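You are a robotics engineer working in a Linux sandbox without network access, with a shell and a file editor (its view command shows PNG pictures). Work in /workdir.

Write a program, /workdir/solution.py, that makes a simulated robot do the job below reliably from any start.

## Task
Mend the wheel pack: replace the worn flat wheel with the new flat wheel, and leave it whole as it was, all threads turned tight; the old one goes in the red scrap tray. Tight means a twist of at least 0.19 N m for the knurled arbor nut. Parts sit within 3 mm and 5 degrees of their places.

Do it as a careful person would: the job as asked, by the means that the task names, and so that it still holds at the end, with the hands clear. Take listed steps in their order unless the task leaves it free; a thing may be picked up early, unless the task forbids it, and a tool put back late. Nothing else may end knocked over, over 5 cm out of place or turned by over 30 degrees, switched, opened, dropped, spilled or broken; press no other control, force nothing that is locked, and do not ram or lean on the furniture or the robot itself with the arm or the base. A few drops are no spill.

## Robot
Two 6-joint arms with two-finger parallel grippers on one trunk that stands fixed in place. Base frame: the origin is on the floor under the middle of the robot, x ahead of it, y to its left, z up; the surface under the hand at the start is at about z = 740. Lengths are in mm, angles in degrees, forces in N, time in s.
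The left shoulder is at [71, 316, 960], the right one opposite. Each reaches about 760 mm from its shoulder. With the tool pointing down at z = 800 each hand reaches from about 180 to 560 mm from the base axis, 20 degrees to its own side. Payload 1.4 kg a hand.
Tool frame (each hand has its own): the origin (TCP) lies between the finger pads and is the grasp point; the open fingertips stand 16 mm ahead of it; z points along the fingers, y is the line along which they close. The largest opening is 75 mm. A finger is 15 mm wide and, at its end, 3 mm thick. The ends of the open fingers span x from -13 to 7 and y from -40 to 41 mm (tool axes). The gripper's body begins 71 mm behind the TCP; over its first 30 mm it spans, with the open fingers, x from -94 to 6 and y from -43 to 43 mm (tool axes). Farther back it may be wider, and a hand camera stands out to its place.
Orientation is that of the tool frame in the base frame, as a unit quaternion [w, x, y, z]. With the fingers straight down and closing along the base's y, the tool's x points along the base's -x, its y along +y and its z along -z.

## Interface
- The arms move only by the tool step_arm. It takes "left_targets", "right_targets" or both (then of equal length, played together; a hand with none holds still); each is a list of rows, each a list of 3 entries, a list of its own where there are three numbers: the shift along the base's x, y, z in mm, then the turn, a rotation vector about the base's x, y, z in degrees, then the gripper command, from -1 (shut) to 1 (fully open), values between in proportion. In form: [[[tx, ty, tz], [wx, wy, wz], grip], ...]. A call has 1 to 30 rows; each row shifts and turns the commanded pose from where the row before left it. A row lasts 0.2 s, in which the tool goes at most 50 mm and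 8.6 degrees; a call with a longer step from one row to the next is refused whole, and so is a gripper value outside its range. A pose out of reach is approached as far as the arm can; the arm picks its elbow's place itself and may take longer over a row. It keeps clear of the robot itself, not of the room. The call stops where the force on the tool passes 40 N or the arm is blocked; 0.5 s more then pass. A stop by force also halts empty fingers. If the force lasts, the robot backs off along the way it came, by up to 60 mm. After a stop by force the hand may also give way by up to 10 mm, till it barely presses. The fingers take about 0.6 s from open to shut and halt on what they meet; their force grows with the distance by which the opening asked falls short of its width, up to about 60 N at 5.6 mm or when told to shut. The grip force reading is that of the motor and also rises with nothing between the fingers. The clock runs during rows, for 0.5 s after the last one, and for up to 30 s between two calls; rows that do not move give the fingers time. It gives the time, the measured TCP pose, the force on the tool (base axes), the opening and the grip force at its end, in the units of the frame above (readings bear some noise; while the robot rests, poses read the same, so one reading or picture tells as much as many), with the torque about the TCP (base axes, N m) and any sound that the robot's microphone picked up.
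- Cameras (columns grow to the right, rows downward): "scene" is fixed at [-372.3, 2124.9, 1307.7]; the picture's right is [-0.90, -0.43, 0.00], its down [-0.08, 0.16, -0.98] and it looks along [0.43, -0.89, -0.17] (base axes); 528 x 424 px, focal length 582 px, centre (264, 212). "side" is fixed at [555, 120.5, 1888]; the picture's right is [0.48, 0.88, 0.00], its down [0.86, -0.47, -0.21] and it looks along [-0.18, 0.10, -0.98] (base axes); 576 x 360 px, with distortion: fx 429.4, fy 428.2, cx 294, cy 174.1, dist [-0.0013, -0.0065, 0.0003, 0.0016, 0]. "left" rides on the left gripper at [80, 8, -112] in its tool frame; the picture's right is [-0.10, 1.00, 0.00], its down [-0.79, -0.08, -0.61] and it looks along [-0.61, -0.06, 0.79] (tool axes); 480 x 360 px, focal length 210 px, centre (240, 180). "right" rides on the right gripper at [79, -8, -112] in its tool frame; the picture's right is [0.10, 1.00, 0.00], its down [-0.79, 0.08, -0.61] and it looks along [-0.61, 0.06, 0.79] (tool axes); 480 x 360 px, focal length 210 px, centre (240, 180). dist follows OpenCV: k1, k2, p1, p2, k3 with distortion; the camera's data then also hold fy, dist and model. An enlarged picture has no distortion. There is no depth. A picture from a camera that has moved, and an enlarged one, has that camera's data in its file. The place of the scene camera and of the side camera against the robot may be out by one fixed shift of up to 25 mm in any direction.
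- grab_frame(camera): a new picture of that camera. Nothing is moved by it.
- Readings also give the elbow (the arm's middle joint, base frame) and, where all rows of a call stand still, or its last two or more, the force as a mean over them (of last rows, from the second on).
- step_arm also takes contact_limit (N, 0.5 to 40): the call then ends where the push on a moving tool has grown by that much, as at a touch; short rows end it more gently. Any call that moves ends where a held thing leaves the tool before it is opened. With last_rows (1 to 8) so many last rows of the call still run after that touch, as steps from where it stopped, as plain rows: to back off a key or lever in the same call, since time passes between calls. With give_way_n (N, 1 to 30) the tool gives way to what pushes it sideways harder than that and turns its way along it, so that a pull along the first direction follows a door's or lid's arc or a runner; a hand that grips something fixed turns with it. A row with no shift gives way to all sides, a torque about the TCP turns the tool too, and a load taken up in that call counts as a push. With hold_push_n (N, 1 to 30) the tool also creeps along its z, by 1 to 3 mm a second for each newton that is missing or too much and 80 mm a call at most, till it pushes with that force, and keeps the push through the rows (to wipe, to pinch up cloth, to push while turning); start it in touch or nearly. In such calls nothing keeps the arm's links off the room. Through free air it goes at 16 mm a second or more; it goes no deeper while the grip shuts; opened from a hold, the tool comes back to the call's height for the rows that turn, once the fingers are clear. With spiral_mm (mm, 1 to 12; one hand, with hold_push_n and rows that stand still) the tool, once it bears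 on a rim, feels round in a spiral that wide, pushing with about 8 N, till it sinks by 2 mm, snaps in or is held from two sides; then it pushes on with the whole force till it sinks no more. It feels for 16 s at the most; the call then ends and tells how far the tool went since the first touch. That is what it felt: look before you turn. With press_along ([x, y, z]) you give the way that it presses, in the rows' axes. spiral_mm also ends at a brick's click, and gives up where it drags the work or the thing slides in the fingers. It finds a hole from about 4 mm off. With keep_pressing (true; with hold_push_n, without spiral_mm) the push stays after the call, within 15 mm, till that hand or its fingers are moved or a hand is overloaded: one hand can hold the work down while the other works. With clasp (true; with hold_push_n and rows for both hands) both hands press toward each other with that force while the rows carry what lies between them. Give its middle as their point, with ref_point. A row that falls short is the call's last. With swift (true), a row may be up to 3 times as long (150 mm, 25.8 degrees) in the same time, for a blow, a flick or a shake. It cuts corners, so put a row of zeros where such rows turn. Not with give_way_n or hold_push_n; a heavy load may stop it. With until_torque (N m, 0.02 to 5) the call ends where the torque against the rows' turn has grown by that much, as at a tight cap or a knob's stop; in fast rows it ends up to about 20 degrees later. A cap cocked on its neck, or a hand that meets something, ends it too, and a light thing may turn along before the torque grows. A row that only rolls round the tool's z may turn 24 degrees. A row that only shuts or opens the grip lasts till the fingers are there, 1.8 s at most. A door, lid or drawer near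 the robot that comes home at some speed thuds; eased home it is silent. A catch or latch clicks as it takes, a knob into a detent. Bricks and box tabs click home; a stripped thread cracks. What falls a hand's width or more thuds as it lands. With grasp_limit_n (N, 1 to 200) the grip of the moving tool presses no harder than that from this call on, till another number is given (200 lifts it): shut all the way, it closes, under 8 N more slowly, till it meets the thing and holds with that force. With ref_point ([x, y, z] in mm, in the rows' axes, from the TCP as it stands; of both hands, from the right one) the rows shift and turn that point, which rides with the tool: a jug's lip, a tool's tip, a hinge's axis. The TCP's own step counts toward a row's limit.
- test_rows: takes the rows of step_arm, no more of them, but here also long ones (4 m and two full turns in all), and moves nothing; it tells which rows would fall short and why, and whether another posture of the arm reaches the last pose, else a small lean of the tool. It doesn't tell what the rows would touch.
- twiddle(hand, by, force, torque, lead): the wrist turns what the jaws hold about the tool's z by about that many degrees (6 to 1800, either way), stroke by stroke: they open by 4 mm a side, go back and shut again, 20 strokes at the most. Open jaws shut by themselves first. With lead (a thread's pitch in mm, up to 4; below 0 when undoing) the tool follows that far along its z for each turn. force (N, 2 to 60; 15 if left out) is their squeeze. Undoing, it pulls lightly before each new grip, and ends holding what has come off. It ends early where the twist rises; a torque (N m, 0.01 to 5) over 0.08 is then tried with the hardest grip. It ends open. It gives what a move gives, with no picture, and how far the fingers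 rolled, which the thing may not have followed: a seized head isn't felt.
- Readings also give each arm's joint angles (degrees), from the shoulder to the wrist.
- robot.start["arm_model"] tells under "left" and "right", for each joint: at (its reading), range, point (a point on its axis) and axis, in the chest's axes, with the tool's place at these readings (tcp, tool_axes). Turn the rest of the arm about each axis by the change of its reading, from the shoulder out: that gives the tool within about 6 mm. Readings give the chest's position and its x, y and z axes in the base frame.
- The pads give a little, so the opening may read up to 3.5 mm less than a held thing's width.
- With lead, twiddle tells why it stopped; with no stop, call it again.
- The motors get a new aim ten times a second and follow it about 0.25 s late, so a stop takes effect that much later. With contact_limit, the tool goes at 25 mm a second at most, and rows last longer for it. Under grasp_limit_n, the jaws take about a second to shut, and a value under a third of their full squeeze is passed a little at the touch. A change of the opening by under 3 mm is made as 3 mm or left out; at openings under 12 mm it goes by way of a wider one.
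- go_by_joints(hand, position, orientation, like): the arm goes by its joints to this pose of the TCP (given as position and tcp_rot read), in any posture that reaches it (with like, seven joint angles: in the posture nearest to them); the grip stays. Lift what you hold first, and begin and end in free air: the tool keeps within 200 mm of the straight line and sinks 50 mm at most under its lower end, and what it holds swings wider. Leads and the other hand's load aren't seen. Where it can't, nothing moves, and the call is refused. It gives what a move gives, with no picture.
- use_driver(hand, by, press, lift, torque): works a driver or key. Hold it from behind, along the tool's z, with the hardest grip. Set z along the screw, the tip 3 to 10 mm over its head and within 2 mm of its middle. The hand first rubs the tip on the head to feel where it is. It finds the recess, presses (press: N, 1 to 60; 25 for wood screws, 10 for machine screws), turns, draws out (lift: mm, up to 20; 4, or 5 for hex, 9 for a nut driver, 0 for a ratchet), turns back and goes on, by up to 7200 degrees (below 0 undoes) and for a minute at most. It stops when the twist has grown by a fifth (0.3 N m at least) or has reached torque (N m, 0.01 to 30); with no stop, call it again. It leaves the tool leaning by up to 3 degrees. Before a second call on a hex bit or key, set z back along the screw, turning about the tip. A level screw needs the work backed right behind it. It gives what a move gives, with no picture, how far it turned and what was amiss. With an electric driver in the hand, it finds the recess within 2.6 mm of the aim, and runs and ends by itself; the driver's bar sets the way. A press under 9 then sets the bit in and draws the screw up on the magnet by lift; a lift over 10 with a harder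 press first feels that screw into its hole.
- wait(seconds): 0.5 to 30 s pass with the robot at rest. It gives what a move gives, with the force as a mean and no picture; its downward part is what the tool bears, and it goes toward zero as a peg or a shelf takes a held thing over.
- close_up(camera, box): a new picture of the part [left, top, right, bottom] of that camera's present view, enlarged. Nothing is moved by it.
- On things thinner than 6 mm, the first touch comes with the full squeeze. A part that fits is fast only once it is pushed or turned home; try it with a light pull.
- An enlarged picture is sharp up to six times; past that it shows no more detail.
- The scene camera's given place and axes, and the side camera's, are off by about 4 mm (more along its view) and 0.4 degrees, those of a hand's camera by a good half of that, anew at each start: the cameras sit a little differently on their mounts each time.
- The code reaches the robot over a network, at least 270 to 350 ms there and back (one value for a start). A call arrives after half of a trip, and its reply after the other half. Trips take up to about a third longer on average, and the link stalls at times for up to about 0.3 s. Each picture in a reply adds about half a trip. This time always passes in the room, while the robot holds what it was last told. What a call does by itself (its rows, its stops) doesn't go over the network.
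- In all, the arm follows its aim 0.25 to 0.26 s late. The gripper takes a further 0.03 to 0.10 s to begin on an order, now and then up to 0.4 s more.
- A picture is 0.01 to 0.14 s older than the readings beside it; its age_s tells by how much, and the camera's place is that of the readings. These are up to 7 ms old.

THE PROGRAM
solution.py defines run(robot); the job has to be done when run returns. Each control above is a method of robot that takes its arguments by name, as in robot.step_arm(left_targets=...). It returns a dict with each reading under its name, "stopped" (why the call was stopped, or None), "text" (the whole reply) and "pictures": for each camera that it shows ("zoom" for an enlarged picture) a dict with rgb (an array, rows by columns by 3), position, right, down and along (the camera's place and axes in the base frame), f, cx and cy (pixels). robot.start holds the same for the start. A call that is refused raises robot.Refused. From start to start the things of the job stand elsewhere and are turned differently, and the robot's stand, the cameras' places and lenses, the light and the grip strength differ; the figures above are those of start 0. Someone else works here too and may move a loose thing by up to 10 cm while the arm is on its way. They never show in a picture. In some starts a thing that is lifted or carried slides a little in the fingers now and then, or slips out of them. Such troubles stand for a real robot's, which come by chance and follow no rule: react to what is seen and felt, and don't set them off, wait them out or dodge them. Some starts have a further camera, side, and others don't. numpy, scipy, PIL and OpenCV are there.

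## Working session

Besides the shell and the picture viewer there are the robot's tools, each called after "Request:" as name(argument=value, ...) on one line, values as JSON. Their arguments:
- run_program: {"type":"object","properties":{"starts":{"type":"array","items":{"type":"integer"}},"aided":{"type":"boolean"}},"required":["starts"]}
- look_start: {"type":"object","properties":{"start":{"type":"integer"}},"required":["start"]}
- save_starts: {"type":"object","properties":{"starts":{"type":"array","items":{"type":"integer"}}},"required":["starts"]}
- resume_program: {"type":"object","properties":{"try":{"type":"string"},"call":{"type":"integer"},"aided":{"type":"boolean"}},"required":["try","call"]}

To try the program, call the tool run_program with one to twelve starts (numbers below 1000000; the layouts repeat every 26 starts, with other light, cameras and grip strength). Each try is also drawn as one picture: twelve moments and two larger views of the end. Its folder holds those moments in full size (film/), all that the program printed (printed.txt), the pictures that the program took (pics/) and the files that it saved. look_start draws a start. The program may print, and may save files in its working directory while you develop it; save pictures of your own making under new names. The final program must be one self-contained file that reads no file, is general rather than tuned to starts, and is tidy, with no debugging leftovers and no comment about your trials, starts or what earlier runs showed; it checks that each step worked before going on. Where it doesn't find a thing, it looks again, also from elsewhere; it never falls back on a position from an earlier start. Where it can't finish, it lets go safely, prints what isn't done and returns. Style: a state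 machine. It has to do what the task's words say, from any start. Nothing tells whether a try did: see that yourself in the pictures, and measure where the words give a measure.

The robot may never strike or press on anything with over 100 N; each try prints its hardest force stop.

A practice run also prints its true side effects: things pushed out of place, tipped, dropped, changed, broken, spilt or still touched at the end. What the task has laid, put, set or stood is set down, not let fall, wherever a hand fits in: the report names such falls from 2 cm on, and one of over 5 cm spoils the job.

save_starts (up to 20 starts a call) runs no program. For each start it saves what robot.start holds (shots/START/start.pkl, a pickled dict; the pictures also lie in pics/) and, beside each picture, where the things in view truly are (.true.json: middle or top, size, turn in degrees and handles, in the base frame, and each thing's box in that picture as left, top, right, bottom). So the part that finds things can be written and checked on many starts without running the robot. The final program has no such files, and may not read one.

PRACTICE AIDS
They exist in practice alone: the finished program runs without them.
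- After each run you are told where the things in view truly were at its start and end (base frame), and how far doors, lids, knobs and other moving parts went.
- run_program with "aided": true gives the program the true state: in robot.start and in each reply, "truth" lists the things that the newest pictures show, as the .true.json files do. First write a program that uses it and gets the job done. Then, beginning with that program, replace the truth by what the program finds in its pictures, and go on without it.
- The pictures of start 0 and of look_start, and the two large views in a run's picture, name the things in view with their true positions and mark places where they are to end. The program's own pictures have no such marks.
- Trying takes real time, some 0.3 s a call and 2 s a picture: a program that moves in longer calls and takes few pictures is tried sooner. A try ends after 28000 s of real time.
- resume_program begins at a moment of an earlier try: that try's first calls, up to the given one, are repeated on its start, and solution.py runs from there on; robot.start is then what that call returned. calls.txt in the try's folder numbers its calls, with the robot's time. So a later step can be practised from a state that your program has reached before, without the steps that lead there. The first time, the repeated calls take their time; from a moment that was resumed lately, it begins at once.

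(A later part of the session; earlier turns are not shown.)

View /workdir/v/a.png

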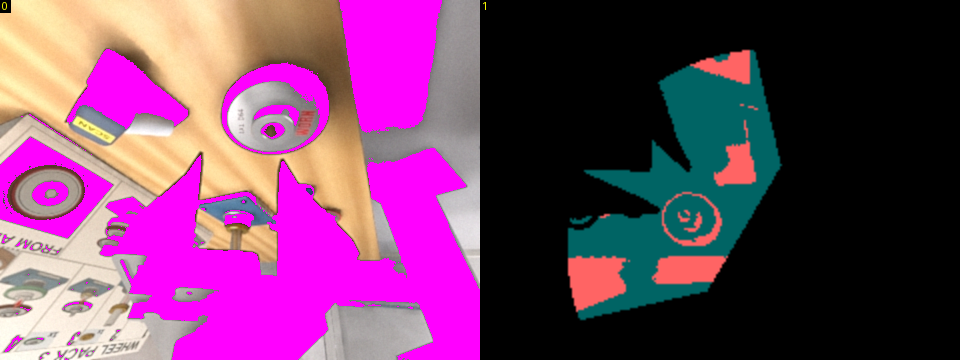

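```bash
cd /workdir && ls && wc -l src/*.py && cat build.sh && cat src/05_head.py src/10_geometry.py src/20_shapes.py
```

```text
__pycache__
_exp.py
build.sh
bundle.pkl
bundle.py
dev.py
dev0.py
devtail.py
ed.py
exp1.py
exp_full.py
exp_survey.py
exp_tight.py
fingfit.py
kin.py
lg.sh
mkresume.py
mont.py
mountstat.py
mp.py
mv.py
pics
runs
sf.py
shots
solution.py
src
src_014
st.sh
start0
summ.py
t.py
traytest.py
v
    7 src/05_head.py
  108 src/10_geometry.py
  192 src/20_shapes.py
  217 src/30_vision.py
   95 src/35_table.py
  236 src/40_hand.py
  738 src/50_job.py
    3 src/90_run.py
 1596 total
#!/bin/bash
# build.sh [exp.py]: development build with recorder; without argument the final file
cd /workdir
if [ -n "$1" ]; then cat src/0*.py src/[1-8]*.py devtail.py $1 > solution.py; else cat src/*.py > solution.py; fi
python3 -m py_compile solution.py; date
"""Replaces the worn flat wheel of the wheel pack and scraps the old one.

The arms' readings are some millimetres and degrees off, so every grip and
every fit is steered by the hand's own camera: the known shapes of the things
are laid on the edges in its picture. The work is a state machine (class Job).
"""

from functools import cached_property

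import cv2
import numpy as np
from scipy import ndimage
from scipy.spatial.transform import Rotation


class Setback(Exception):
    """A step didn't work. The job takes stock and tries again."""


# --------------------------------------------------------------------------
# Geometry. Poses are 4 x 4 matrices; lengths in mm, angles in degrees.
# --------------------------------------------------------------------------

TABLE = 740.0
UP = np.array([0.0, 0.0, 1.0])
FINGERS_DOWN = np.diag([-1.0, 1.0, -1.0])
norm = np.linalg.norm
inverse = np.linalg.inv


def turn(vector):
    return cv2.Rodrigues(np.radians(np.asarray(vector, float)))[0]


def turn_vector(matrix):
    return np.degrees(Rotation.from_matrix(matrix).as_rotvec())


def pose(position=(0, 0, 0), rotation=None):
    T = np.eye(4)
    T[:3, 3] = position
    if rotation is not None:
        T[:3, :3] = rotation
    return T


def squared(T):
    """T with its axes made square again."""
    return pose(T[:3, 3], Rotation.from_matrix(T[:3, :3]).as_matrix())


def apply(T, points):
    return np.asarray(points, float) @ T[:3, :3].T + T[:3, 3]


def unit(v):
    return v / np.maximum(norm(v, axis=-1, keepdims=True), 1e-12)


def angle_between(a, b):
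    return float(np.degrees(np.arctan2(norm(np.cross(a, b)), np.dot(a, b))))


def turn_onto(a, b):
    """The smallest rotation that takes direction a to direction b."""
    return turn(unit(np.cross(a, b)) * angle_between(a, b))


def attitude(heading, lean):
    """Tool axes with level jaws and the fingers leaning out from straight down."""
    return turn([0, 0, heading]) @ turn([0, -lean, 0]) @ FINGERS_DOWN


def shifted(T, shift):
    return pose(T[:3, 3] + shift, T[:3, :3])


def stepped(T, shift, rotation):
    return pose(T[:3, 3] + shift, turn(rotation) @ T[:3, :3])


def way_between(a, b):
    """The shift and the turn that lead from pose a to pose b."""
    return b[:3, 3] - a[:3, 3], turn_vector(b[:3, :3] @ a[:3, :3].T)


def around(T, radius, low, high):
    """Points on a drum that stands at T."""
    a = np.radians(np.arange(0, 360, 30))
    return apply(T, np.vstack([np.c_[radius * np.cos(a), radius * np.sin(a), z + 0 * a] for z in (low, high)]))


def standing(place, height=0.0):
    """The upright pose over a place on the table."""
    return pose([place[0], place[1], TABLE + height])


def unspun(T):
    """The pose of a round thing, without the turn about its own axis."""
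    return pose(T[:3, 3], turn_onto(UP, T[:3, 2]))


def apart(a, b):
    """The distance between two poses, seen from above."""
    return norm(a[:2, 3] - b[:2, 3])


def heading_of(T):
    return np.degrees(np.arctan2(-T[0, 1], T[1, 1]))


def tilt(T):
    return angle_between(UP, T[:3, 2])


# --------------------------------------------------------------------------
# Shapes of the things. Each has its origin in the middle of its underside.
# --------------------------------------------------------------------------

class Shape:
    """Edges to look for in a picture, and solids that can hide them."""

    def __init__(self):
        self.circles = []   # (x, y, z, radius)
        self.lines = []     # (from, to)
        self.barrels = []   # (from, to, radius): round faces, seen by their outline
        self.cones = []     # (low, high, radius at low, radius at high, radius of the bore): solid
        self.boxes = []     # (low corner, high corner): solid
        self.by_outline = False
        self.least_shown = 0.0  # the share of its edges that a picture has to have in view

    @property
    def is_round(self):
        return not self.lines and not self.boxes

    def rings(self, *rings):
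        self.circles += [(0, 0, z, r) for r, z in rings]
        return self

    def drum(self, radius, low, high, bore=0.0):
        self.barrels.append((UP * low, UP * high, radius))
        return self.cone(low, high, radius, radius, bore)

    def cone(self, low, high, r_low, r_high, bore=0.0):
        self.cones.append((low, high, r_low, r_high, bore))
        return self

    def box(self, low, high):
        self.boxes.append((np.array(low, float), np.array(high, float)))
        return self

    def frame(self, x, y, z, corner, radius):
        """Four rounded edges that run round a rectangle, without its corners."""
        for s in (-1, 1):
            self.barrels.append((np.array([s * x, corner - y, z]), np.array([s * x, y - corner, z]), radius))
            self.barrels.append((np.array([corner - x, s * y, z]), np.array([x - corner, s * y, z]), radius))
        return self

    def add(self, other, lift=0.0):
        self.circles += [(x, y, z + lift, r) for x, y, z, r in other.circles]
        self.lines += [(a + UP * lift, b + UP * lift) for a, b in other.lines]
        self.barrels += [(a + UP * lift, b + UP * lift, r) for a, b, r in other.barrels]
        self.cones += [(a + lift, b + lift, *radii) for a, b, *radii in other.cones]
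        self.boxes += [(a + UP * lift, b + UP * lift) for a, b in other.boxes]
        return self

    def edges(self, eye, spacing):
        """Points on the edges that the shape doesn't hide from eye, and their tangents."""
        runs = []
        for x, y, z, r in self.circles:
            a = np.linspace(0, 2 * np.pi, max(12, int(2 * np.pi * r / spacing)), endpoint=False)
            c, s = np.cos(a), np.sin(a)
            runs.append((np.c_[x + r * c, y + r * s, z + 0 * a], np.c_[-s, c, 0 * a]))
        lines = list(self.lines)
        for a, b, r in self.barrels:
            across = np.cross(unit(b - a), eye - a)
            toward = min(1.0, r / max(norm(across), 1e-6))
            for side in (-1, 1):
                out = r * (toward * unit(np.cross(across, b - a)) + side * np.sqrt(1 - toward ** 2) * unit(across))
                lines.append((a + out, b + out))
        for a, b in lines:
            a, b = np.array(a, float), np.array(b, float)
            n = max(1, int(norm(b - a) / spacing))
            runs.append((a + np.outer((np.arange(n) + 0.5) / n, b - a), np.tile(unit(b - a), (n, 1))))
        points = np.vstack([p for p, _ in runs])
        tangents = np.vstack([t for _, t in runs])
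        seen = ~self.hides(points, eye, -0.4)
        if self.by_outline:
            seen &= ~self.hides(points, 2 * points - eye, -0.4)
        return points[seen], tangents[seen]

    def hides(self, points, eye, margin):
        """Whether the solids, grown by margin, stand between eye and each point."""
        ray = eye - points
        ray = np.where(np.abs(ray) < 1e-6, 1e-6, ray)
        hidden = np.zeros(len(points), bool)
        for low, high, r_low, r_high, bore in self.cones:
            ta = (low - abs(margin) - points[:, 2]) / ray[:, 2]
            tb = (high + margin - points[:, 2]) / ray[:, 2]
            t0, t1 = np.maximum(np.minimum(ta, tb), 0), np.minimum(np.maximum(ta, tb), 1)
            nearest = -np.sum(points[:, :2] * ray[:, :2], 1) / np.sum(ray[:, :2] ** 2, 1)
            p = points + ray * np.array([t0, t1, np.clip(nearest, t0, t1)])[..., None]
            r, wall = np.hypot(p[..., 0], p[..., 1]), np.interp(p[..., 2], [low, high], [r_low, r_high])
            hidden |= (t0 < t1) & (r < wall + margin).any(0) & (r > bore - margin).any(0)
        for low, high in self.boxes:
            ta, tb = (low - margin - points) / ray, (high + margin - points) / ray
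            hidden |= np.maximum(np.minimum(ta, tb).max(1), 0) < np.minimum(np.maximum(ta, tb).min(1), 1)
        return hidden


class Thing(Shape):
    """Something on the table. band is the ring that bears its colour: inner radius, outer radius, height."""

    def __init__(self, name, colour, band, radius, height):
        super().__init__()
        self.name, self.colour, self.band, self.radius, self.height = name, colour, band, radius, height
        self.grip_level, self.least_shown = None, 0.6
        self.good_fit = 0.53 if radius > 30 else 0.62   # the share of its edges that a picture has to bear out

    def hub(self, foot, grip_level):
        """Adds the bored boss that makes a part's top. The fingertips reach down to grip_level on it."""
        self.grip_level, top = grip_level, self.height
        self.rings((BORE + 1, top), (BORE, top - 1), (BORE, 1), (19.35, top), (20, top - 0.65), (20, foot))
        return self.drum(20, foot, top, BORE)


def flat_wheel(name, colour):
    wheel = Thing(name, colour, (43, 50, 10), 50, 21).hub(9.8, 12)
    return wheel.rings((50, 0), (50, 9.8), (43, 9.8)).drum(50, 0, 9.8, BORE)


def bevel_wheel():
    wheel = Thing("bevel wheel", "brown", (36, 44, 7), 45, 18).hub(8, 10)
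    return wheel.rings((45, 0), (41, 8), (36, 8)).cone(0, 8, 45, 41, BORE)


def dish_wheel():
    wheel = Thing("dish wheel", "red", (37, 40, 8.8), 40, 16).hub(5.8, 8)
    return wheel.rings((40, 8.8), (37, 8.8), (33, 5.8)).cone(0, 5.8, 31, 37, BORE).cone(5.8, 8.8, 37, 40, 37)


def arbor_nut():
    nut = Thing("knurled arbor nut", "dark", (9, 18, 12), 19, 16)
    nut.grip_level = 4.5
    return nut.rings((18.7, 1.1), (18.7, 15.1), (18, 16), (8.9, 16), (8.25, 15.4)).drum(18.8, 0.5, 15.8, 8.25)


def scrap_tray():
    tray = Thing("red scrap tray", "red", (0, 82, 10), 98, 22)
    tray.by_outline, tray.least_shown = True, 0.35
    a = np.radians(np.add.outer([0, 90, 180, 270], [0.1, 30, 60, 89.9]).ravel())
    rim = np.c_[60 * np.sign(np.cos(a)) + 10 * np.cos(a), 65 * np.sign(np.sin(a)) + 10 * np.sin(a), 0 * a]
    for z in (0.8, 21.4):
        tray.lines += zip(rim + UP * z, np.roll(rim, 1, 0) + UP * z)
    for x, y in ((69.8, 66), (67, 72), (61, 74.8)):
        tray.box((-x, -y, 0.8), (x, y, 21.4))
    return tray


BORE = 10.2
SEAT = 44.0
SHOULDER = 107.0
ARBOR_TOP = 119.0
PITCH = 1.5
TRAY_FLOOR = 4.0

NEW = flat_wheel("new flat wheel", "green")
WORN = flat_wheel("worn flat wheel", "dark")
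BEVEL = bevel_wheel()
SPACER = Thing("thick spacer", "blue", (12, 19, 9), 20, 10).hub(0.65, 2.5)
THIN_SPACER = Thing("thin spacer", None, None, 20, 8).hub(0.65, None)
DISH = dish_wheel()
NUT = arbor_nut()
TRAY = scrap_tray()
WORN_PACK = [WORN, BEVEL, SPACER, DISH, NUT]
MENDED_PACK = [NEW, BEVEL, SPACER, DISH, NUT]


def top_of(parts):
    return SEAT + sum(part.height for part in parts)


def stand_with(parts):
    """The bolted-down stand with these parts on its arbor, lowest first."""
    stand = Thing("wheel pack", "blue", (45, 70, 14), 85, 125)
    stand.least_shown = 0.2
    stand.frame(52.2, 62.1, 10.6, 3, 2.6).frame(52.2, 62.1, 2.6, 3, 2.6).box((-54, -64, 0.8), (54, 64, 12.4))
    stand.circles += [(x, y, z, r) for x in (-42.1, 42.1) for y in (-52.1, 52.1) for z, r in ((14.2, 5.45), (16.6, 3.25))]
    stand.rings((29, 13.9), (29, 18.25), (27.5, 20), (25, 20), (25, 35.3), (24.4, 36))
    stand.drum(29, 14, 18.25).drum(25, 20, 35.3).add(THIN_SPACER, SEAT - THIN_SPACER.height)
    stand.drum(10, SEAT, SHOULDER).drum(7.8, SHOULDER + 2, ARBOR_TOP - 1.5).rings((10, SHOULDER), (6.2, ARBOR_TOP))
    for i, part in enumerate(parts):
        stand.add(part, top_of(parts[:i]))
    return stand


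def fingers_at(opening):
    """The outline of both fingers as their camera sees it, in tool axes."""
    corners = [(-28.1, 0, -13), (-5.5, 0, 13), (5.5, 0, 13), (5.5, 2.8, 13.9),
               (5.9, 2.9, 12), (6.2, 7.55, -14.7), (6.6, 14.9, -33)]
    fingers = Shape()
    for side in (-1, 1):
        chain = [(x, side * (opening / 2 + y), z) for x, y, z in corners]
        fingers.lines += list(zip(chain, chain[1:]))
    return fingers
```

```bash
cd /workdir && cat src/30_vision.py src/35_table.py
```

```text
# --------------------------------------------------------------------------
# Vision: a shape's pose is found by laying its edges on those of a picture.
# --------------------------------------------------------------------------

# Cross-sections of a finger in tool axes: z, least x, greatest x, thickness.
FINGER = [(13, -5.5, 5.5, 3), (-15, -30, 6.5, 7.5), (-71, -84, 7.5, 31)]


def camera_of(picture):
    """The camera's pose as the arm's readings have it."""
    return squared(pose(picture["position"], np.array([picture["right"], picture["down"], picture["along"]], float).T))


def best_of(fits):
    return max(fits, key=lambda fit: fit[1])


class View:
    """A picture of a hand camera, with the hand's readings beside it."""

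    def __init__(self, picture, hand):
        self.rgb = np.asarray(picture["rgb"], np.uint8)
        self.height, self.width = self.rgb.shape[:2]
        self.f = float(picture["f"])
        self.centre = np.array([picture["cx"], picture["cy"]], float) - 0.5
        self.tool, self.camera, self.opening, self.wood = hand.pose, hand.pose @ hand.mount, hand.opening, hand.wood
        self.tone = cv2.GaussianBlur(self.rgb.astype(np.float32) + 25, (0, 0), 0.8)
        self.clear = self.clear_of_fingers()

    def pixels(self, points):
        """Where points given in the camera's axes lie in the picture."""
        return self.centre + self.f * points[..., :2] / np.maximum(points[..., 2:], 1.0)

    def project(self, points):
        return self.pixels(apply(inverse(self.camera), points))

    def clear_of_fingers(self):
        mask = np.ones((self.height, self.width), np.uint8)
        half = self.opening / 2
        solids = [[(x, y, z) for x in (-94, 12) for y in (-70, 70) for z in (-68, -110)]]
        for side in (-1, 1):
            for pair in zip(FINGER, FINGER[1:]):
                solids.append([(x, side * y, z + 1.5) for z, x0, x1, thick in pair
                               for x in (x0 - 1, x1 + 1) for y in (half - 1.5, half + thick + 2)])
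        for solid in solids:
            corners = np.clip(self.project(apply(self.tool, solid)), -9000, 9000)
            cv2.fillConvexPoly(mask, cv2.convexHull(corners.astype(np.int32)), 0)
        mask[:3] = mask[-3:] = mask[:, :3] = mask[:, -3:] = 0
        return mask.astype(bool)

    def is_clear(self, uv):
        u = np.clip(np.rint(uv[..., 0]), 0, self.width - 1).astype(int)
        v = np.clip(np.rint(uv[..., 1]), 0, self.height - 1).astype(int)
        return self.clear[v, u]

    def outline(self, shape, T, others):
        """The edge points of shape, at T in the camera's axes, that this picture can show; also their share of all."""
        eye = inverse(T)[:3, 3]
        points, tangents = shape.edges(eye, np.clip(5 * norm(eye) / self.f, 1.0, 4.0))
        P = apply(T, points)
        keep = self.is_clear(self.pixels(P)) & (P[:, 2] > 20)
        for other, where in others:
            back = inverse(where) @ self.camera
            keep &= ~other.hides(apply(back, P), back[:3, 3], 1.0)
        return points[keep], tangents[keep], keep.sum() / max(len(keep), 1)

    def normals(self, T, points, tangents):
        P = apply(T, points)
        uv = self.pixels(P)
        along = unit(self.pixels(apply(T, points + 0.05 * tangents)) - uv)
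        return P, uv, np.c_[-along[:, 1], along[:, 0]]

    def steps_across(self, uv, normal, reach):
        """Edges met along each normal: their offsets in pixels and their clearness from 0 to 1."""
        s = np.arange(-reach - 2, reach + 3, dtype=float)
        along = np.c_[normal[:, 1], -normal[:, 0]]
        line = uv[:, None] + s[None, :, None] * normal[:, None]
        profile = 0
        for k in (-3, -1.5, 0, 1.5, 3):
            at = (line + k * along[:, None]).astype(np.float32)
            profile = profile + cv2.remap(self.tone, at, None, cv2.INTER_LINEAR, borderMode=cv2.BORDER_REPLICATE) / 5
        g = norm(profile[:, 2:] - profile[:, :-2], axis=2) / 2
        a, b, c = g[:, :-2], g[:, 1:-1], g[:, 2:]
        peak = (b > a) & (b >= c) & self.is_clear(line[:, 2:-2])
        offset = s[2:-2] + np.clip(0.5 * (c - a) / np.maximum(2 * b - a - c, 1e-6), -0.5, 0.5)
        contrast = norm(np.log(profile[:, 3:-1] / profile[:, 1:-3]), axis=2) / 2
        return offset, peak * contrast ** 2 / (contrast ** 2 + 0.05 ** 2)

    def refine(self, shape, T, prior, others, reaches, sway, slack):
        """Pulls the pose T onto the edges nearby. sway and slack are the doubt about prior's axes and place."""
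        stiffness = np.diag(np.repeat([slack ** -2.0, sway ** -2.0], 3))
        if shape.is_round:
            stiffness[3:, 3:] += 100 * np.outer(prior[:3, 2], prior[:3, 2])
        for reach in reaches:
            points, tangents, _ = self.outline(shape, T, others)
            if len(points) < 20:
                break
            _, uv0, normal = self.normals(T, points, tangents)
            offset, strength = self.steps_across(uv0, normal, reach)
            rows = np.arange(len(points))
            for width in np.array([0.5, 0.4, 0.3, 0.25]) * reach:
                P = apply(T, points)
                gap = offset - np.sum((self.pixels(P) - uv0) * normal, 1)[:, None]
                pull = strength * np.exp(-0.5 * (gap / width) ** 2)
                best = pull.argmax(1)
                error, weight = gap[rows, best], pull[rows, best] / max(width, 1.5) ** 2
                g = self.f / P[:, 2:] * np.c_[normal, -np.sum(normal * P[:, :2], 1) / P[:, 2]]
                J = np.c_[g, np.radians(np.cross(P - T[:3, 3], g))]
                off = np.r_[prior[:3, 3] - T[:3, 3], turn_vector(prior[:3, :3] @ T[:3, :3].T)]
                step = np.linalg.solve((J.T * weight) @ J + stiffness, J.T @ (weight * error) + stiffness @ off)
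                T = pose(T[:3, 3] + step[:3], turn(step[3:]) @ T[:3, :3])
        return T

    def support(self, shape, T, others, play=0.4):
        """The share of the shape's edges that the picture bears out, to within about play (mm)."""
        points, tangents, shown = self.outline(shape, T, others)
        if len(points) < 20 or shape.is_round and angle_between(T[:3, 2], -T[:3, 3]) > 77:
            return 0.0
        P, uv, normal = self.normals(T, points, tangents)
        width = max(1.0, play * self.f / P[:, 2].mean())
        offset, strength = self.steps_across(uv, normal, int(2 * width) + 2)
        borne_out = (strength * np.exp(-0.5 * (offset / width) ** 2)).max(1).mean()
        return float(borne_out * shown / max(shown, shape.least_shown))

    @cached_property
    def edge_maps(self):
        """Half-size maps of how clearly an edge of each of eight directions passes nearby."""
        small = np.log(cv2.resize(self.tone, None, fx=0.5, fy=0.5, interpolation=cv2.INTER_AREA))
        gx, gy = (cv2.Sobel(small, cv2.CV_32F, *d, scale=0.125) for d in ((1, 0), (0, 1)))
        xx, yy, xy = (gx * gx).sum(2), (gy * gy).sum(2), (gx * gy).sum(2)
        direction = 0.5 * np.arctan2(2 * xy, xx - yy)
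        strength = (xx + yy) / (xx + yy + 0.1 ** 2) * self.clear[::2, ::2][:len(xx), :xx.shape[1]]
        maps = np.array([strength * np.cos(direction - k * np.pi / 8) ** 8 for k in range(8)])
        return np.array([cv2.GaussianBlur(m, (0, 0), 1.0) for m in maps - maps.mean(0)])

    def candidates(self, shape, T, others, span, count):
        """The likeliest poses within span (mm, across the line of sight) of T."""
        points, tangents, _ = self.outline(shape, T, others)
        if len(points) < 20:
            return []
        middle = apply(T, points).mean(0)
        n = int(np.clip(span * self.f / middle[2] / 2, 3, 60))
        pad = 2 * n + 40
        maps = np.pad(self.edge_maps, ((0, 0), (pad, pad), (pad, pad)))
        every = max(1, len(points) // 250)
        found = []
        for roll in (-4, 0, 4):
            for scale in (0.94, 1.0, 1.06):
                S = pose(middle * (scale - 1), turn(unit(middle) * roll)) @ T
                _, uv, normal = self.normals(S, points[::every], tangents[::every])
                bins = np.rint(np.arctan2(normal[:, 1], normal[:, 0]) * 8 / np.pi).astype(int) % 8
                cells = np.clip(np.rint(uv / 2 - 0.25), -30, [self.width / 2 + 30, self.height / 2 + 30]).astype(int) + pad
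                score = sum(maps[k, v - n:v + n + 1, u - n:u + n + 1] for k, (u, v) in zip(bins, cells))
                peaks = np.argwhere(score == ndimage.maximum_filter(score, 7))
                for v, u in sorted(peaks, key=lambda p: -score[tuple(p)])[:2]:
                    aim = middle + np.array([u - n, v - n, 0]) * 2 * middle[2] / self.f
                    found.append((score[v, u], pose(rotation=turn_onto(middle, aim)) @ S))
        return [S for _, S in sorted(found, key=lambda c: -c[0])[:count]]

    def find(self, shape, guess, span=0.0, others=(), sway=4.0, slack=20.0):
        """The pose of shape near guess, and how well the picture bears it out."""
        prior = squared(inverse(self.camera) @ guess)
        starts = [prior] + (self.candidates(shape, prior, others, span, 4) if span else [])
        fits = [self.refine(shape, T, prior, others, (12, 8, 5, 3), sway, max(slack, span)) for T in starts]
        return best_of((self.camera @ T, self.support(shape, T, others)) for T in fits)

    @cached_property
    def hsv(self):
        return cv2.split(cv2.cvtColor(self.rgb.astype(np.float32) / 255, cv2.COLOR_RGB2HSV))

    def tone_of_wood(self):
        """The hue, saturation and brightness that the table has in this camera."""
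        hue, saturation, _ = self.hsv
        woody = (hue > 22) & (hue < 55) & (saturation > 0.25) & self.clear
        return [np.median(channel[woody]) for channel in self.hsv] if woody.mean() > 0.03 else self.wood

    def colour(self, name):
        """Which pixels have this colour."""
        (hue, saturation, value), wood = self.hsv, self.wood
        if name == "wood":
            return (hue > wood[0] - 13) & (hue < 66) & (saturation > 0.45 * wood[1]) & (value > 0.45 * wood[2])
        if name == "dark":
            return (value < 0.55 * wood[2]) & (saturation * value < 0.16) & ~(self.colour("green") & (saturation > 0.35))
        low, high, least = {"red": (-30, 14, 0.25), "brown": (8, wood[0] - 6, 0.3),
                            "green": (80, 175, 0.22), "blue": (190, 240, 0.35)}[name]
        return ((hue - low) % 360 < high - low) & (saturation > least) & (value > 0.1)

    def sharp_edges(self):
        """Which pixels lie on the edges of things. Shadows and the table's grain are softer."""
        tone = np.log(self.tone)
        return norm(tone - cv2.GaussianBlur(tone, (0, 0), 2.5), axis=2) > 0.13

    def keep_outlines(self, colour):
        """From now on the only edges are the outlines of the patches of this colour."""
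        patches = ndimage.binary_fill_holes(ndimage.binary_closing(cv2.medianBlur(np.uint8(self.colour(colour)), 3), iterations=2))
        self.tone = cv2.GaussianBlur(np.dstack([np.float32(60 + 60 * patches)] * 3), (0, 0), 1.0)

    def sample(self, mask, points, others=()):
        """Whether each point shows in the mask, and whether it shows in the picture at all."""
        uv = self.project(points)
        shown = self.is_clear(uv) & (apply(inverse(self.camera), points)[:, 2] > 20)
        for other, where in others:
            back = inverse(where)
            shown &= ~other.hides(apply(back, points), apply(back, self.camera[:3, 3]), 3.0)
        u, v = np.rint(uv[shown]).astype(int).T
        hit = np.zeros(len(points), bool)
        hit[shown] = mask[v, u]
        return hit, shown

    def has_colour(self, thing, T, others=()):
        if not thing.is_round:
            return True
        inner, outer, level = thing.band
        hit, shown = self.sample(self.colour(thing.colour), around(T, 0.35 * inner + 0.65 * outer, level, level), others)
        return hit.mean() >= max(0.4 * shown.mean(), 0.25)


# --------------------------------------------------------------------------
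# A map of the table: where it is bare, and how high things stand on it.
# --------------------------------------------------------------------------

FINGER_ROOM = 35.0


class TableMap:
    CELL = 4.0
    CORNER = np.array([120.0, -760.0])
    SIZE = (200, 380)

    def __init__(self):
        self.xy = self.CORNER + self.CELL * np.moveaxis(np.indices(self.SIZE), 0, -1)
        self.top = np.zeros(self.SIZE, bool)    # the table's top, less a border
        self.bare = np.zeros(self.SIZE, bool)
        self.unknown = np.zeros(self.SIZE)      # the heights of the things that aren't the job's

    def lay_out(self, view, mask, level, others):
        """The cells that show in the picture's mask at this height over the table, and those in view."""
        points = np.c_[self.xy.reshape(-1, 2), np.full(self.bare.size, TABLE + level)]
        hit, shown = view.sample(mask, points, others)
        shown &= norm(points - view.camera[:3, 3], axis=1) < 2.6 * (view.camera[2, 3] - TABLE)
        return (hit & shown).reshape(self.SIZE), shown.reshape(self.SIZE)

    def draw(self, views, things):
        """Draws what these views show, trusting the nearer one. An unknown thing counts as the taller, the wider it is."""
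        bare, shown = map(np.array, zip(*(self.lay_out(view, view.colour("wood"), 0, things) for view in views)))
        distance = np.where(shown, [self.distance(view.camera[:3, 3]) for view in views], np.inf)
        clutter = ndimage.binary_opening((shown & ~bare & (distance < 1.25 * distance.min(0))).any(0), np.ones((3, 3)))
        self.bare = shown.any(0) & ~clutter
        wide = np.argwhere(ndimage.binary_opening(self.bare, np.ones((3, 3)), iterations=12))
        if not len(wide):
            raise Setback("the table doesn't show")
        hull = cv2.convexHull(wide[:, ::-1].astype(np.int32))
        self.top = ndimage.binary_erosion(cv2.fillConvexPoly(np.zeros(self.SIZE, np.uint8), hull, 1), iterations=4)
        for thing, T in things:
            clutter &= self.top & (self.distance(T[:3, 3]) > thing.radius + 20)
        clutter = ndimage.binary_opening(clutter, np.ones((5, 5)))
        self.unknown = clutter * np.maximum(65, 2 * self.CELL * ndimage.distance_transform_edt(clutter))

    def distance(self, place):
        return norm(self.xy - place[:2], axis=2)

    def at(self, layer, points):
        cells = np.clip(np.rint((points[..., :2] - self.CORNER) / self.CELL), 0, np.array(self.SIZE) - 1).astype(int)
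        return layer[cells[..., 0], cells[..., 1]]

    def vacate(self, place, radius):
        """Marks as bare the place from which a thing was taken."""
        self.bare |= self.distance(place) < radius

    def room(self, things):
        """Each cell's distance from the nearest thing or edge of the table. Small things need room for the fingers."""
        free = self.bare & self.top & (self.heights(things, 8) == 0)
        room = ndimage.distance_transform_edt(free) * self.CELL
        for _, T in things:
            room = np.minimum(room, self.distance(T[:3, 3]) - FINGER_ROOM)
        return room

    def heights(self, things, berth, without=None):
        """How high things stand within berth of each cell."""
        heights = self.unknown
        for thing, T in things:
            if thing is without:
                continue
            local, radius = (self.xy - T[:2, 3]) @ T[:2, :2], self.distance(T[:3, 3])
            for _, high, r_low, r_high, _ in thing.cones:
                heights = np.maximum(heights, (high + max(0, T[2, 3] - TABLE)) * (radius < max(r_low, r_high)))
            for low, high in thing.boxes:
                heights = np.maximum(heights, high[2] * np.all((local > low[:2] - 2) & (local < high[:2] + 2), 2))
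        size = 2 * int(berth / self.CELL) + 1
        return cv2.dilate(heights.astype(np.float32), cv2.getStructuringElement(cv2.MORPH_ELLIPSE, (size, size)))

    def likely_places(self, view, thing, others):
        """The places where the view shows a band of the thing's colour and size, the likeliest first."""
        inner, outer, level = thing.band
        hit, shown = self.lay_out(view, view.colour(thing.colour), level, others)
        n = int((outer + 30) / self.CELL)
        r = norm(np.indices((2 * n + 1, 2 * n + 1)) - n, axis=0) * self.CELL

        def share(low, high):
            ring = ((r >= low) & (r <= high)).astype(np.float32)
            hits, cells = (cv2.filter2D(m.astype(np.float32), -1, ring, borderType=cv2.BORDER_CONSTANT) for m in (hit, shown))
            return hits / np.maximum(cells, 0.5 * ring.sum() + 1)

        score = share(inner - 3, outer + 3) - share(outer + 14, outer + 28) - share(0, inner - 16)
        peaks = np.argwhere((score == ndimage.maximum_filter(score, 15)) & (score > 0.1))
        places = []
        for cell in sorted(map(tuple, peaks), key=lambda c: -score[c]):
            if all(norm(self.xy[cell] - other) > 30 for other in places):
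                places.append(self.xy[cell])
        return places
```

```bash
cd /workdir && cat src/40_hand.py
```

```text
# --------------------------------------------------------------------------
# One arm with its gripper and camera.
# --------------------------------------------------------------------------

FULL_OPENING = 75.0
READY_OPENING = 56.0
GRIP_FORCE = 50.0
FINGERTIP = np.array([5.5, 0.0, 13.0])
# Points on the underside of the fingers, the gripper's body and the camera, in tool axes.
FINGER_POINTS = np.array([(x, side * y, z) for side in (-1, 1) for z, back, y in
                          ((13, -6, 31), (-15, -30, 36), (-45, -55, 48), (-71, -94, 58), (-71, -94, 20))
                          for x in np.linspace(back, 6, 4)])
CAMERA_POINTS = np.array([(x, y, z) for x, z in ((40, -112), (70, -98), (98, -104), (116, -126)) for y in (-26, 0, 26)])


class Arm:
    """Tells from the arm's model which poses it reaches."""

    STRAIGHTEST_ELBOW = 24.0

    def __init__(self, model, chest):
        self.home, self.limits = np.array(model["at"], float), np.array(model["range"], float)
        self.points, self.axes = apply(chest, model["point"]), np.array(model["axis"], float) @ chest[:3, :3].T
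        self.tool = squared(chest @ pose(model["tcp"], np.array(model["tool_axes"], float).T))
        self.moving = [i for i, axis in enumerate(self.axes) if norm(axis) > 0.5]
        self.base = self.points[0]

    def forward(self, angles):
        """The tool's pose, and how it changes with each joint."""
        T, hinges = np.eye(4), []
        for i in self.moving:
            hinges.append((T[:3, :3] @ self.axes[i], apply(T, self.points[i])))
            R = turn(unit(self.axes[i]) * (angles[i] - self.home[i]))
            T = T @ pose(self.points[i] - R @ self.points[i], R)
        T = T @ self.tool
        axes, points = (np.array(column) for column in zip(*hinges))
        return T, np.c_[np.cross(axes, T[:3, 3] - points), 200 * axes].T

    def margin(self, goal):
        """The degrees that the tightest joint has left at this pose; below 0 where it is out of reach."""
        angles = np.array([0.0, 40, 0, 90, 50, 90, 0])
        for _ in range(25):
            T, J = self.forward(angles)
            error = np.r_[goal[:3, 3] - T[:3, 3], 200 * cv2.Rodrigues(goal[:3, :3] @ T[:3, :3].T)[0].ravel()]
            if norm(error) < 0.3:
                left = np.minimum(angles - self.limits[:, 0], self.limits[:, 1] - angles)[self.moving]
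                return min(left.min(), angles[3] - self.STRAIGHTEST_ELBOW)
            step = np.degrees(np.linalg.solve(J.T @ J + 25 * np.eye(len(self.moving)), J.T @ error))
            angles[self.moving] += step * min(1.0, 25 / np.abs(step).max())
            angles = np.clip(angles, self.limits[:, 0], self.limits[:, 1])
        return -1.0


class Hand:
    """Poses here are the readings corrected by what the hand's camera last showed."""

    def __init__(self, robot, side):
        start = robot.start
        self.robot, self.side = robot, side
        self.arm = Arm(start["arm_model"][side], pose(start["chest position"], np.array(start["chest axes"], float).T))
        self.outward = 1.0 if side == "left" else -1.0
        self.shift, self.twist = np.zeros(3), np.eye(3)
        self.jaws = FULL_OPENING
        self.part = self.in_hand = None
        self.note(start)
        self.aim = self.read
        self.mount = self.given_mount = inverse(self.read) @ camera_of(start["pictures"][side])
        self.wood = (35.0, 0.5, 0.75)
        self.lens = View(start["pictures"][side], self)

    def note(self, reply):
        w, x, y, z = reply[self.side + "_tcp_rot"]
        self.read = pose(reply[self.side + "_position"], Rotation.from_quat([x, y, z, w]).as_matrix())
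        self.opening = reply[self.side + "_grip_width"]
        self.torque = reply[self.side + "_torque"][2]

    def corrected(self, T):
        return pose(T[:3, 3] + self.shift, self.twist @ T[:3, :3])

    def uncorrected(self, T):
        return pose(T[:3, 3] - self.shift, self.twist.T @ T[:3, :3])

    @property
    def pose(self):
        return self.corrected(self.read)

    @property
    def lag(self):
        """How far the tool stands from where it was told to go."""
        return self.read[:3, 3] - self.aim[:3, 3]

    @property
    def held(self):
        """The pose of the held part."""
        return self.pose @ self.in_hand

    @property
    def grips_hub(self):
        return self.jaws == 0 and 32 < self.opening < 44

    @property
    def load(self):
        """The held part with its pose, as a list of the things that block the camera's sight."""
        return [(self.part, self.held)] if self.part else []

    def margin(self, goal):
        """The joints' margin, both by the readings and as the arm truly stands."""
        return min(self.arm.margin(self.uncorrected(goal)), self.arm.margin(goal))

    def bearing(self, T):
        """The heading from the shoulder to T."""
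        return np.degrees(np.arctan2(T[1, 3] - self.arm.base[1], T[0, 3] - self.arm.base[0]))

    def underside(self):
        points = [FINGER_POINTS, CAMERA_POINTS]
        if self.part:
            points += [around(self.in_hand, share * self.part.radius, 0, 0) for share in (0.1, 0.5, 1.0)]
        return np.vstack(points)

    def trim(self, seen, known):
        """Corrects the readings so that a thing seen at one pose lies at its known one."""
        true = squared(known @ inverse(seen) @ self.pose)
        self.shift, self.twist = true[:3, 3] - self.read[:3, 3], true[:3, :3] @ self.read[:3, :3].T

    def level_by(self, seen):
        """Corrects the readings by a thing that lies flat on the table, and gives that thing's pose."""
        R, tool = turn_onto(seen[:3, 2], UP), self.pose[:3, 3]
        known = standing(tool + R @ (seen[:3, 3] - tool)) @ pose(rotation=R @ seen[:3, :3])
        self.trim(seen, known)
        return known

    def take_bearing(self, seen, known):
        """Corrects the readings, their heading too, by a thing that lies flat at a known place some way off."""
        seen, tool = self.level_by(seen), self.pose[:3, 3]
        R = turn_onto(*((T[:3, 3] - tool) * [1, 1, 0] for T in (seen, known)))
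        if norm(turn_vector(R)) < 10 and apart(seen, known) < 45:
            self.trim(seen, pose(known[:3, 3], R @ seen[:3, :3]))

    def row(self, shift=(0, 0, 0), rotation=(0, 0, 0)):
        return [[float(s) for s in shift], [float(r) for r in rotation], 2 * self.jaws / FULL_OPENING - 1]

    def send(self, rows, **options):
        """Plays the rows. Tells whether the twist that was asked for ended them."""
        for first in range(0, len(rows), 30):
            batch = rows[first:first + 30]
            reply = self.robot.step_arm(**{self.side + "_targets": batch}, **options)
            self.note(reply)
            for shift, rotation, _ in batch:
                self.aim = stepped(self.aim, shift, rotation)
            stopped = reply["stopped"] or ("out of reach" if "out of reach" in reply["text"] else None)
            if stopped:
                self.aim = self.read
            if self.part and (not self.grips_hub or "left the tool" in (stopped or "")):
                raise Setback(f"the {self.part.name} slipped out of the {self.side} hand")
            if stopped and "until_torque" in options and "torque" in stopped:
                return True
            if stopped:
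                raise Setback(f"the {self.side} hand didn't get there: {stopped}")
        return False

    def move(self, *goals, step=30.0, swing=8.3, first=0, fine=False, **options):
        """Goes through the goals on straight lines, after first rows in which only the jaws move.

        A fine move also makes up for the lag that friction has left.
        """
        rows, here = [self.row()] * first, self.aim
        if fine:
            here = shifted(here, np.clip(self.lag, -4, 4))
        for goal in map(self.uncorrected, goals):
            shift, rotation = way_between(here, goal)
            for left in range(int(max(1, np.ceil(norm(shift) / step), np.ceil(norm(rotation) / swing))), 0, -1):
                shift, rotation = np.round(np.array(way_between(here, goal)) / left, 1)
                rows.append(self.row(shift, rotation))
                here = stepped(here, shift, rotation)
        return self.send(rows, **options)

    def shut(self):
        """Shuts the jaws. Tells whether they hold something as wide as a hub."""
        self.jaws = 0.0
        self.send([self.row()] * 2, grasp_limit_n=GRIP_FORCE)
        return self.grips_hub

    def let_go(self):
        """Takes the strain off the arm, then opens the jaws."""
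        self.move(self.pose)
        self.part, self.jaws = None, READY_OPENING
        self.send([self.row()] * 2)

    def pulls_free(self):
        """Whether what the jaws grip follows a light pull upward."""
        gripped = self.pose
        self.move(shifted(gripped, UP * 8), step=2)
        return self.pose[2, 3] - gripped[2, 3] > 4.5

    def look(self, points=None, border=0.0):
        """A picture, enlarged round these points if any are given."""
        if points is None:
            picture = self.robot.grab_frame(camera=self.side)["pictures"][self.side]
        else:
            size = np.array([self.lens.width, self.lens.height])
            P = apply(inverse(self.pose @ self.mount), points)
            uv = np.clip(self.lens.pixels(np.vstack([P - [border, border, 0], P + [border, border, 0]])), 0, size)
            half = size / 2 * np.clip((np.ptp(uv, axis=0) / size).max(), 1 / 6, 1)
            middle = np.clip((uv.min(0) + uv.max(0)) / 2, half, size - half)
            box = [int(round(c)) for c in np.r_[middle - half, middle + half]]
            picture = self.robot.close_up(camera=self.side, box=box)["pictures"]["zoom"]
        self.read = camera_of(picture) @ inverse(self.given_mount)
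        return View(picture, self)

    def look_at(self, shape, guess, span):
        points, _ = shape.edges((inverse(guess) @ self.pose @ self.mount)[:3, 3], 6.0)
        return self.look(apply(guess, points), span + 2)

    def find_own_fingers(self):
        """Learns how the camera sits on its mount from where it sees the fingertips."""
        half = self.opening / 2 + 12
        view = self.look(apply(self.pose, [(5, y, z) for y in (-half, half) for z in (-25, 24)]))
        view.clear[3:-3, 3:-3] = True
        seen, support = view.find(fingers_at(self.opening), self.pose, span=7, sway=0.2, slack=3)
        if support < 0.65 or norm(seen[:3, 3] - self.pose[:3, 3]) > 14:
            return False
        self.mount = inverse(seen) @ view.camera
        return True

    def study_load(self):
        """Measures how the part sits in the fingers, in which it may have slid or tipped."""
        for span, tips in ((5, [0]), (14, [0, -14, 14, -28, 28])):
            view, hub = self.look_at(self.part, self.held, span), self.pose @ pose(FINGERTIP * UP)
            guesses = [hub @ pose(rotation=turn([0, tip, 0])) @ inverse(hub) @ self.held for tip in tips]
            seen, support = best_of(view.find(self.part, guess, span, sway=span) for guess in guesses)
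            if support > self.part.good_fit:
                self.in_hand = inverse(self.pose) @ seen
                return
        raise Setback(f"the {self.part.name} can't be made out in the fingers")
```

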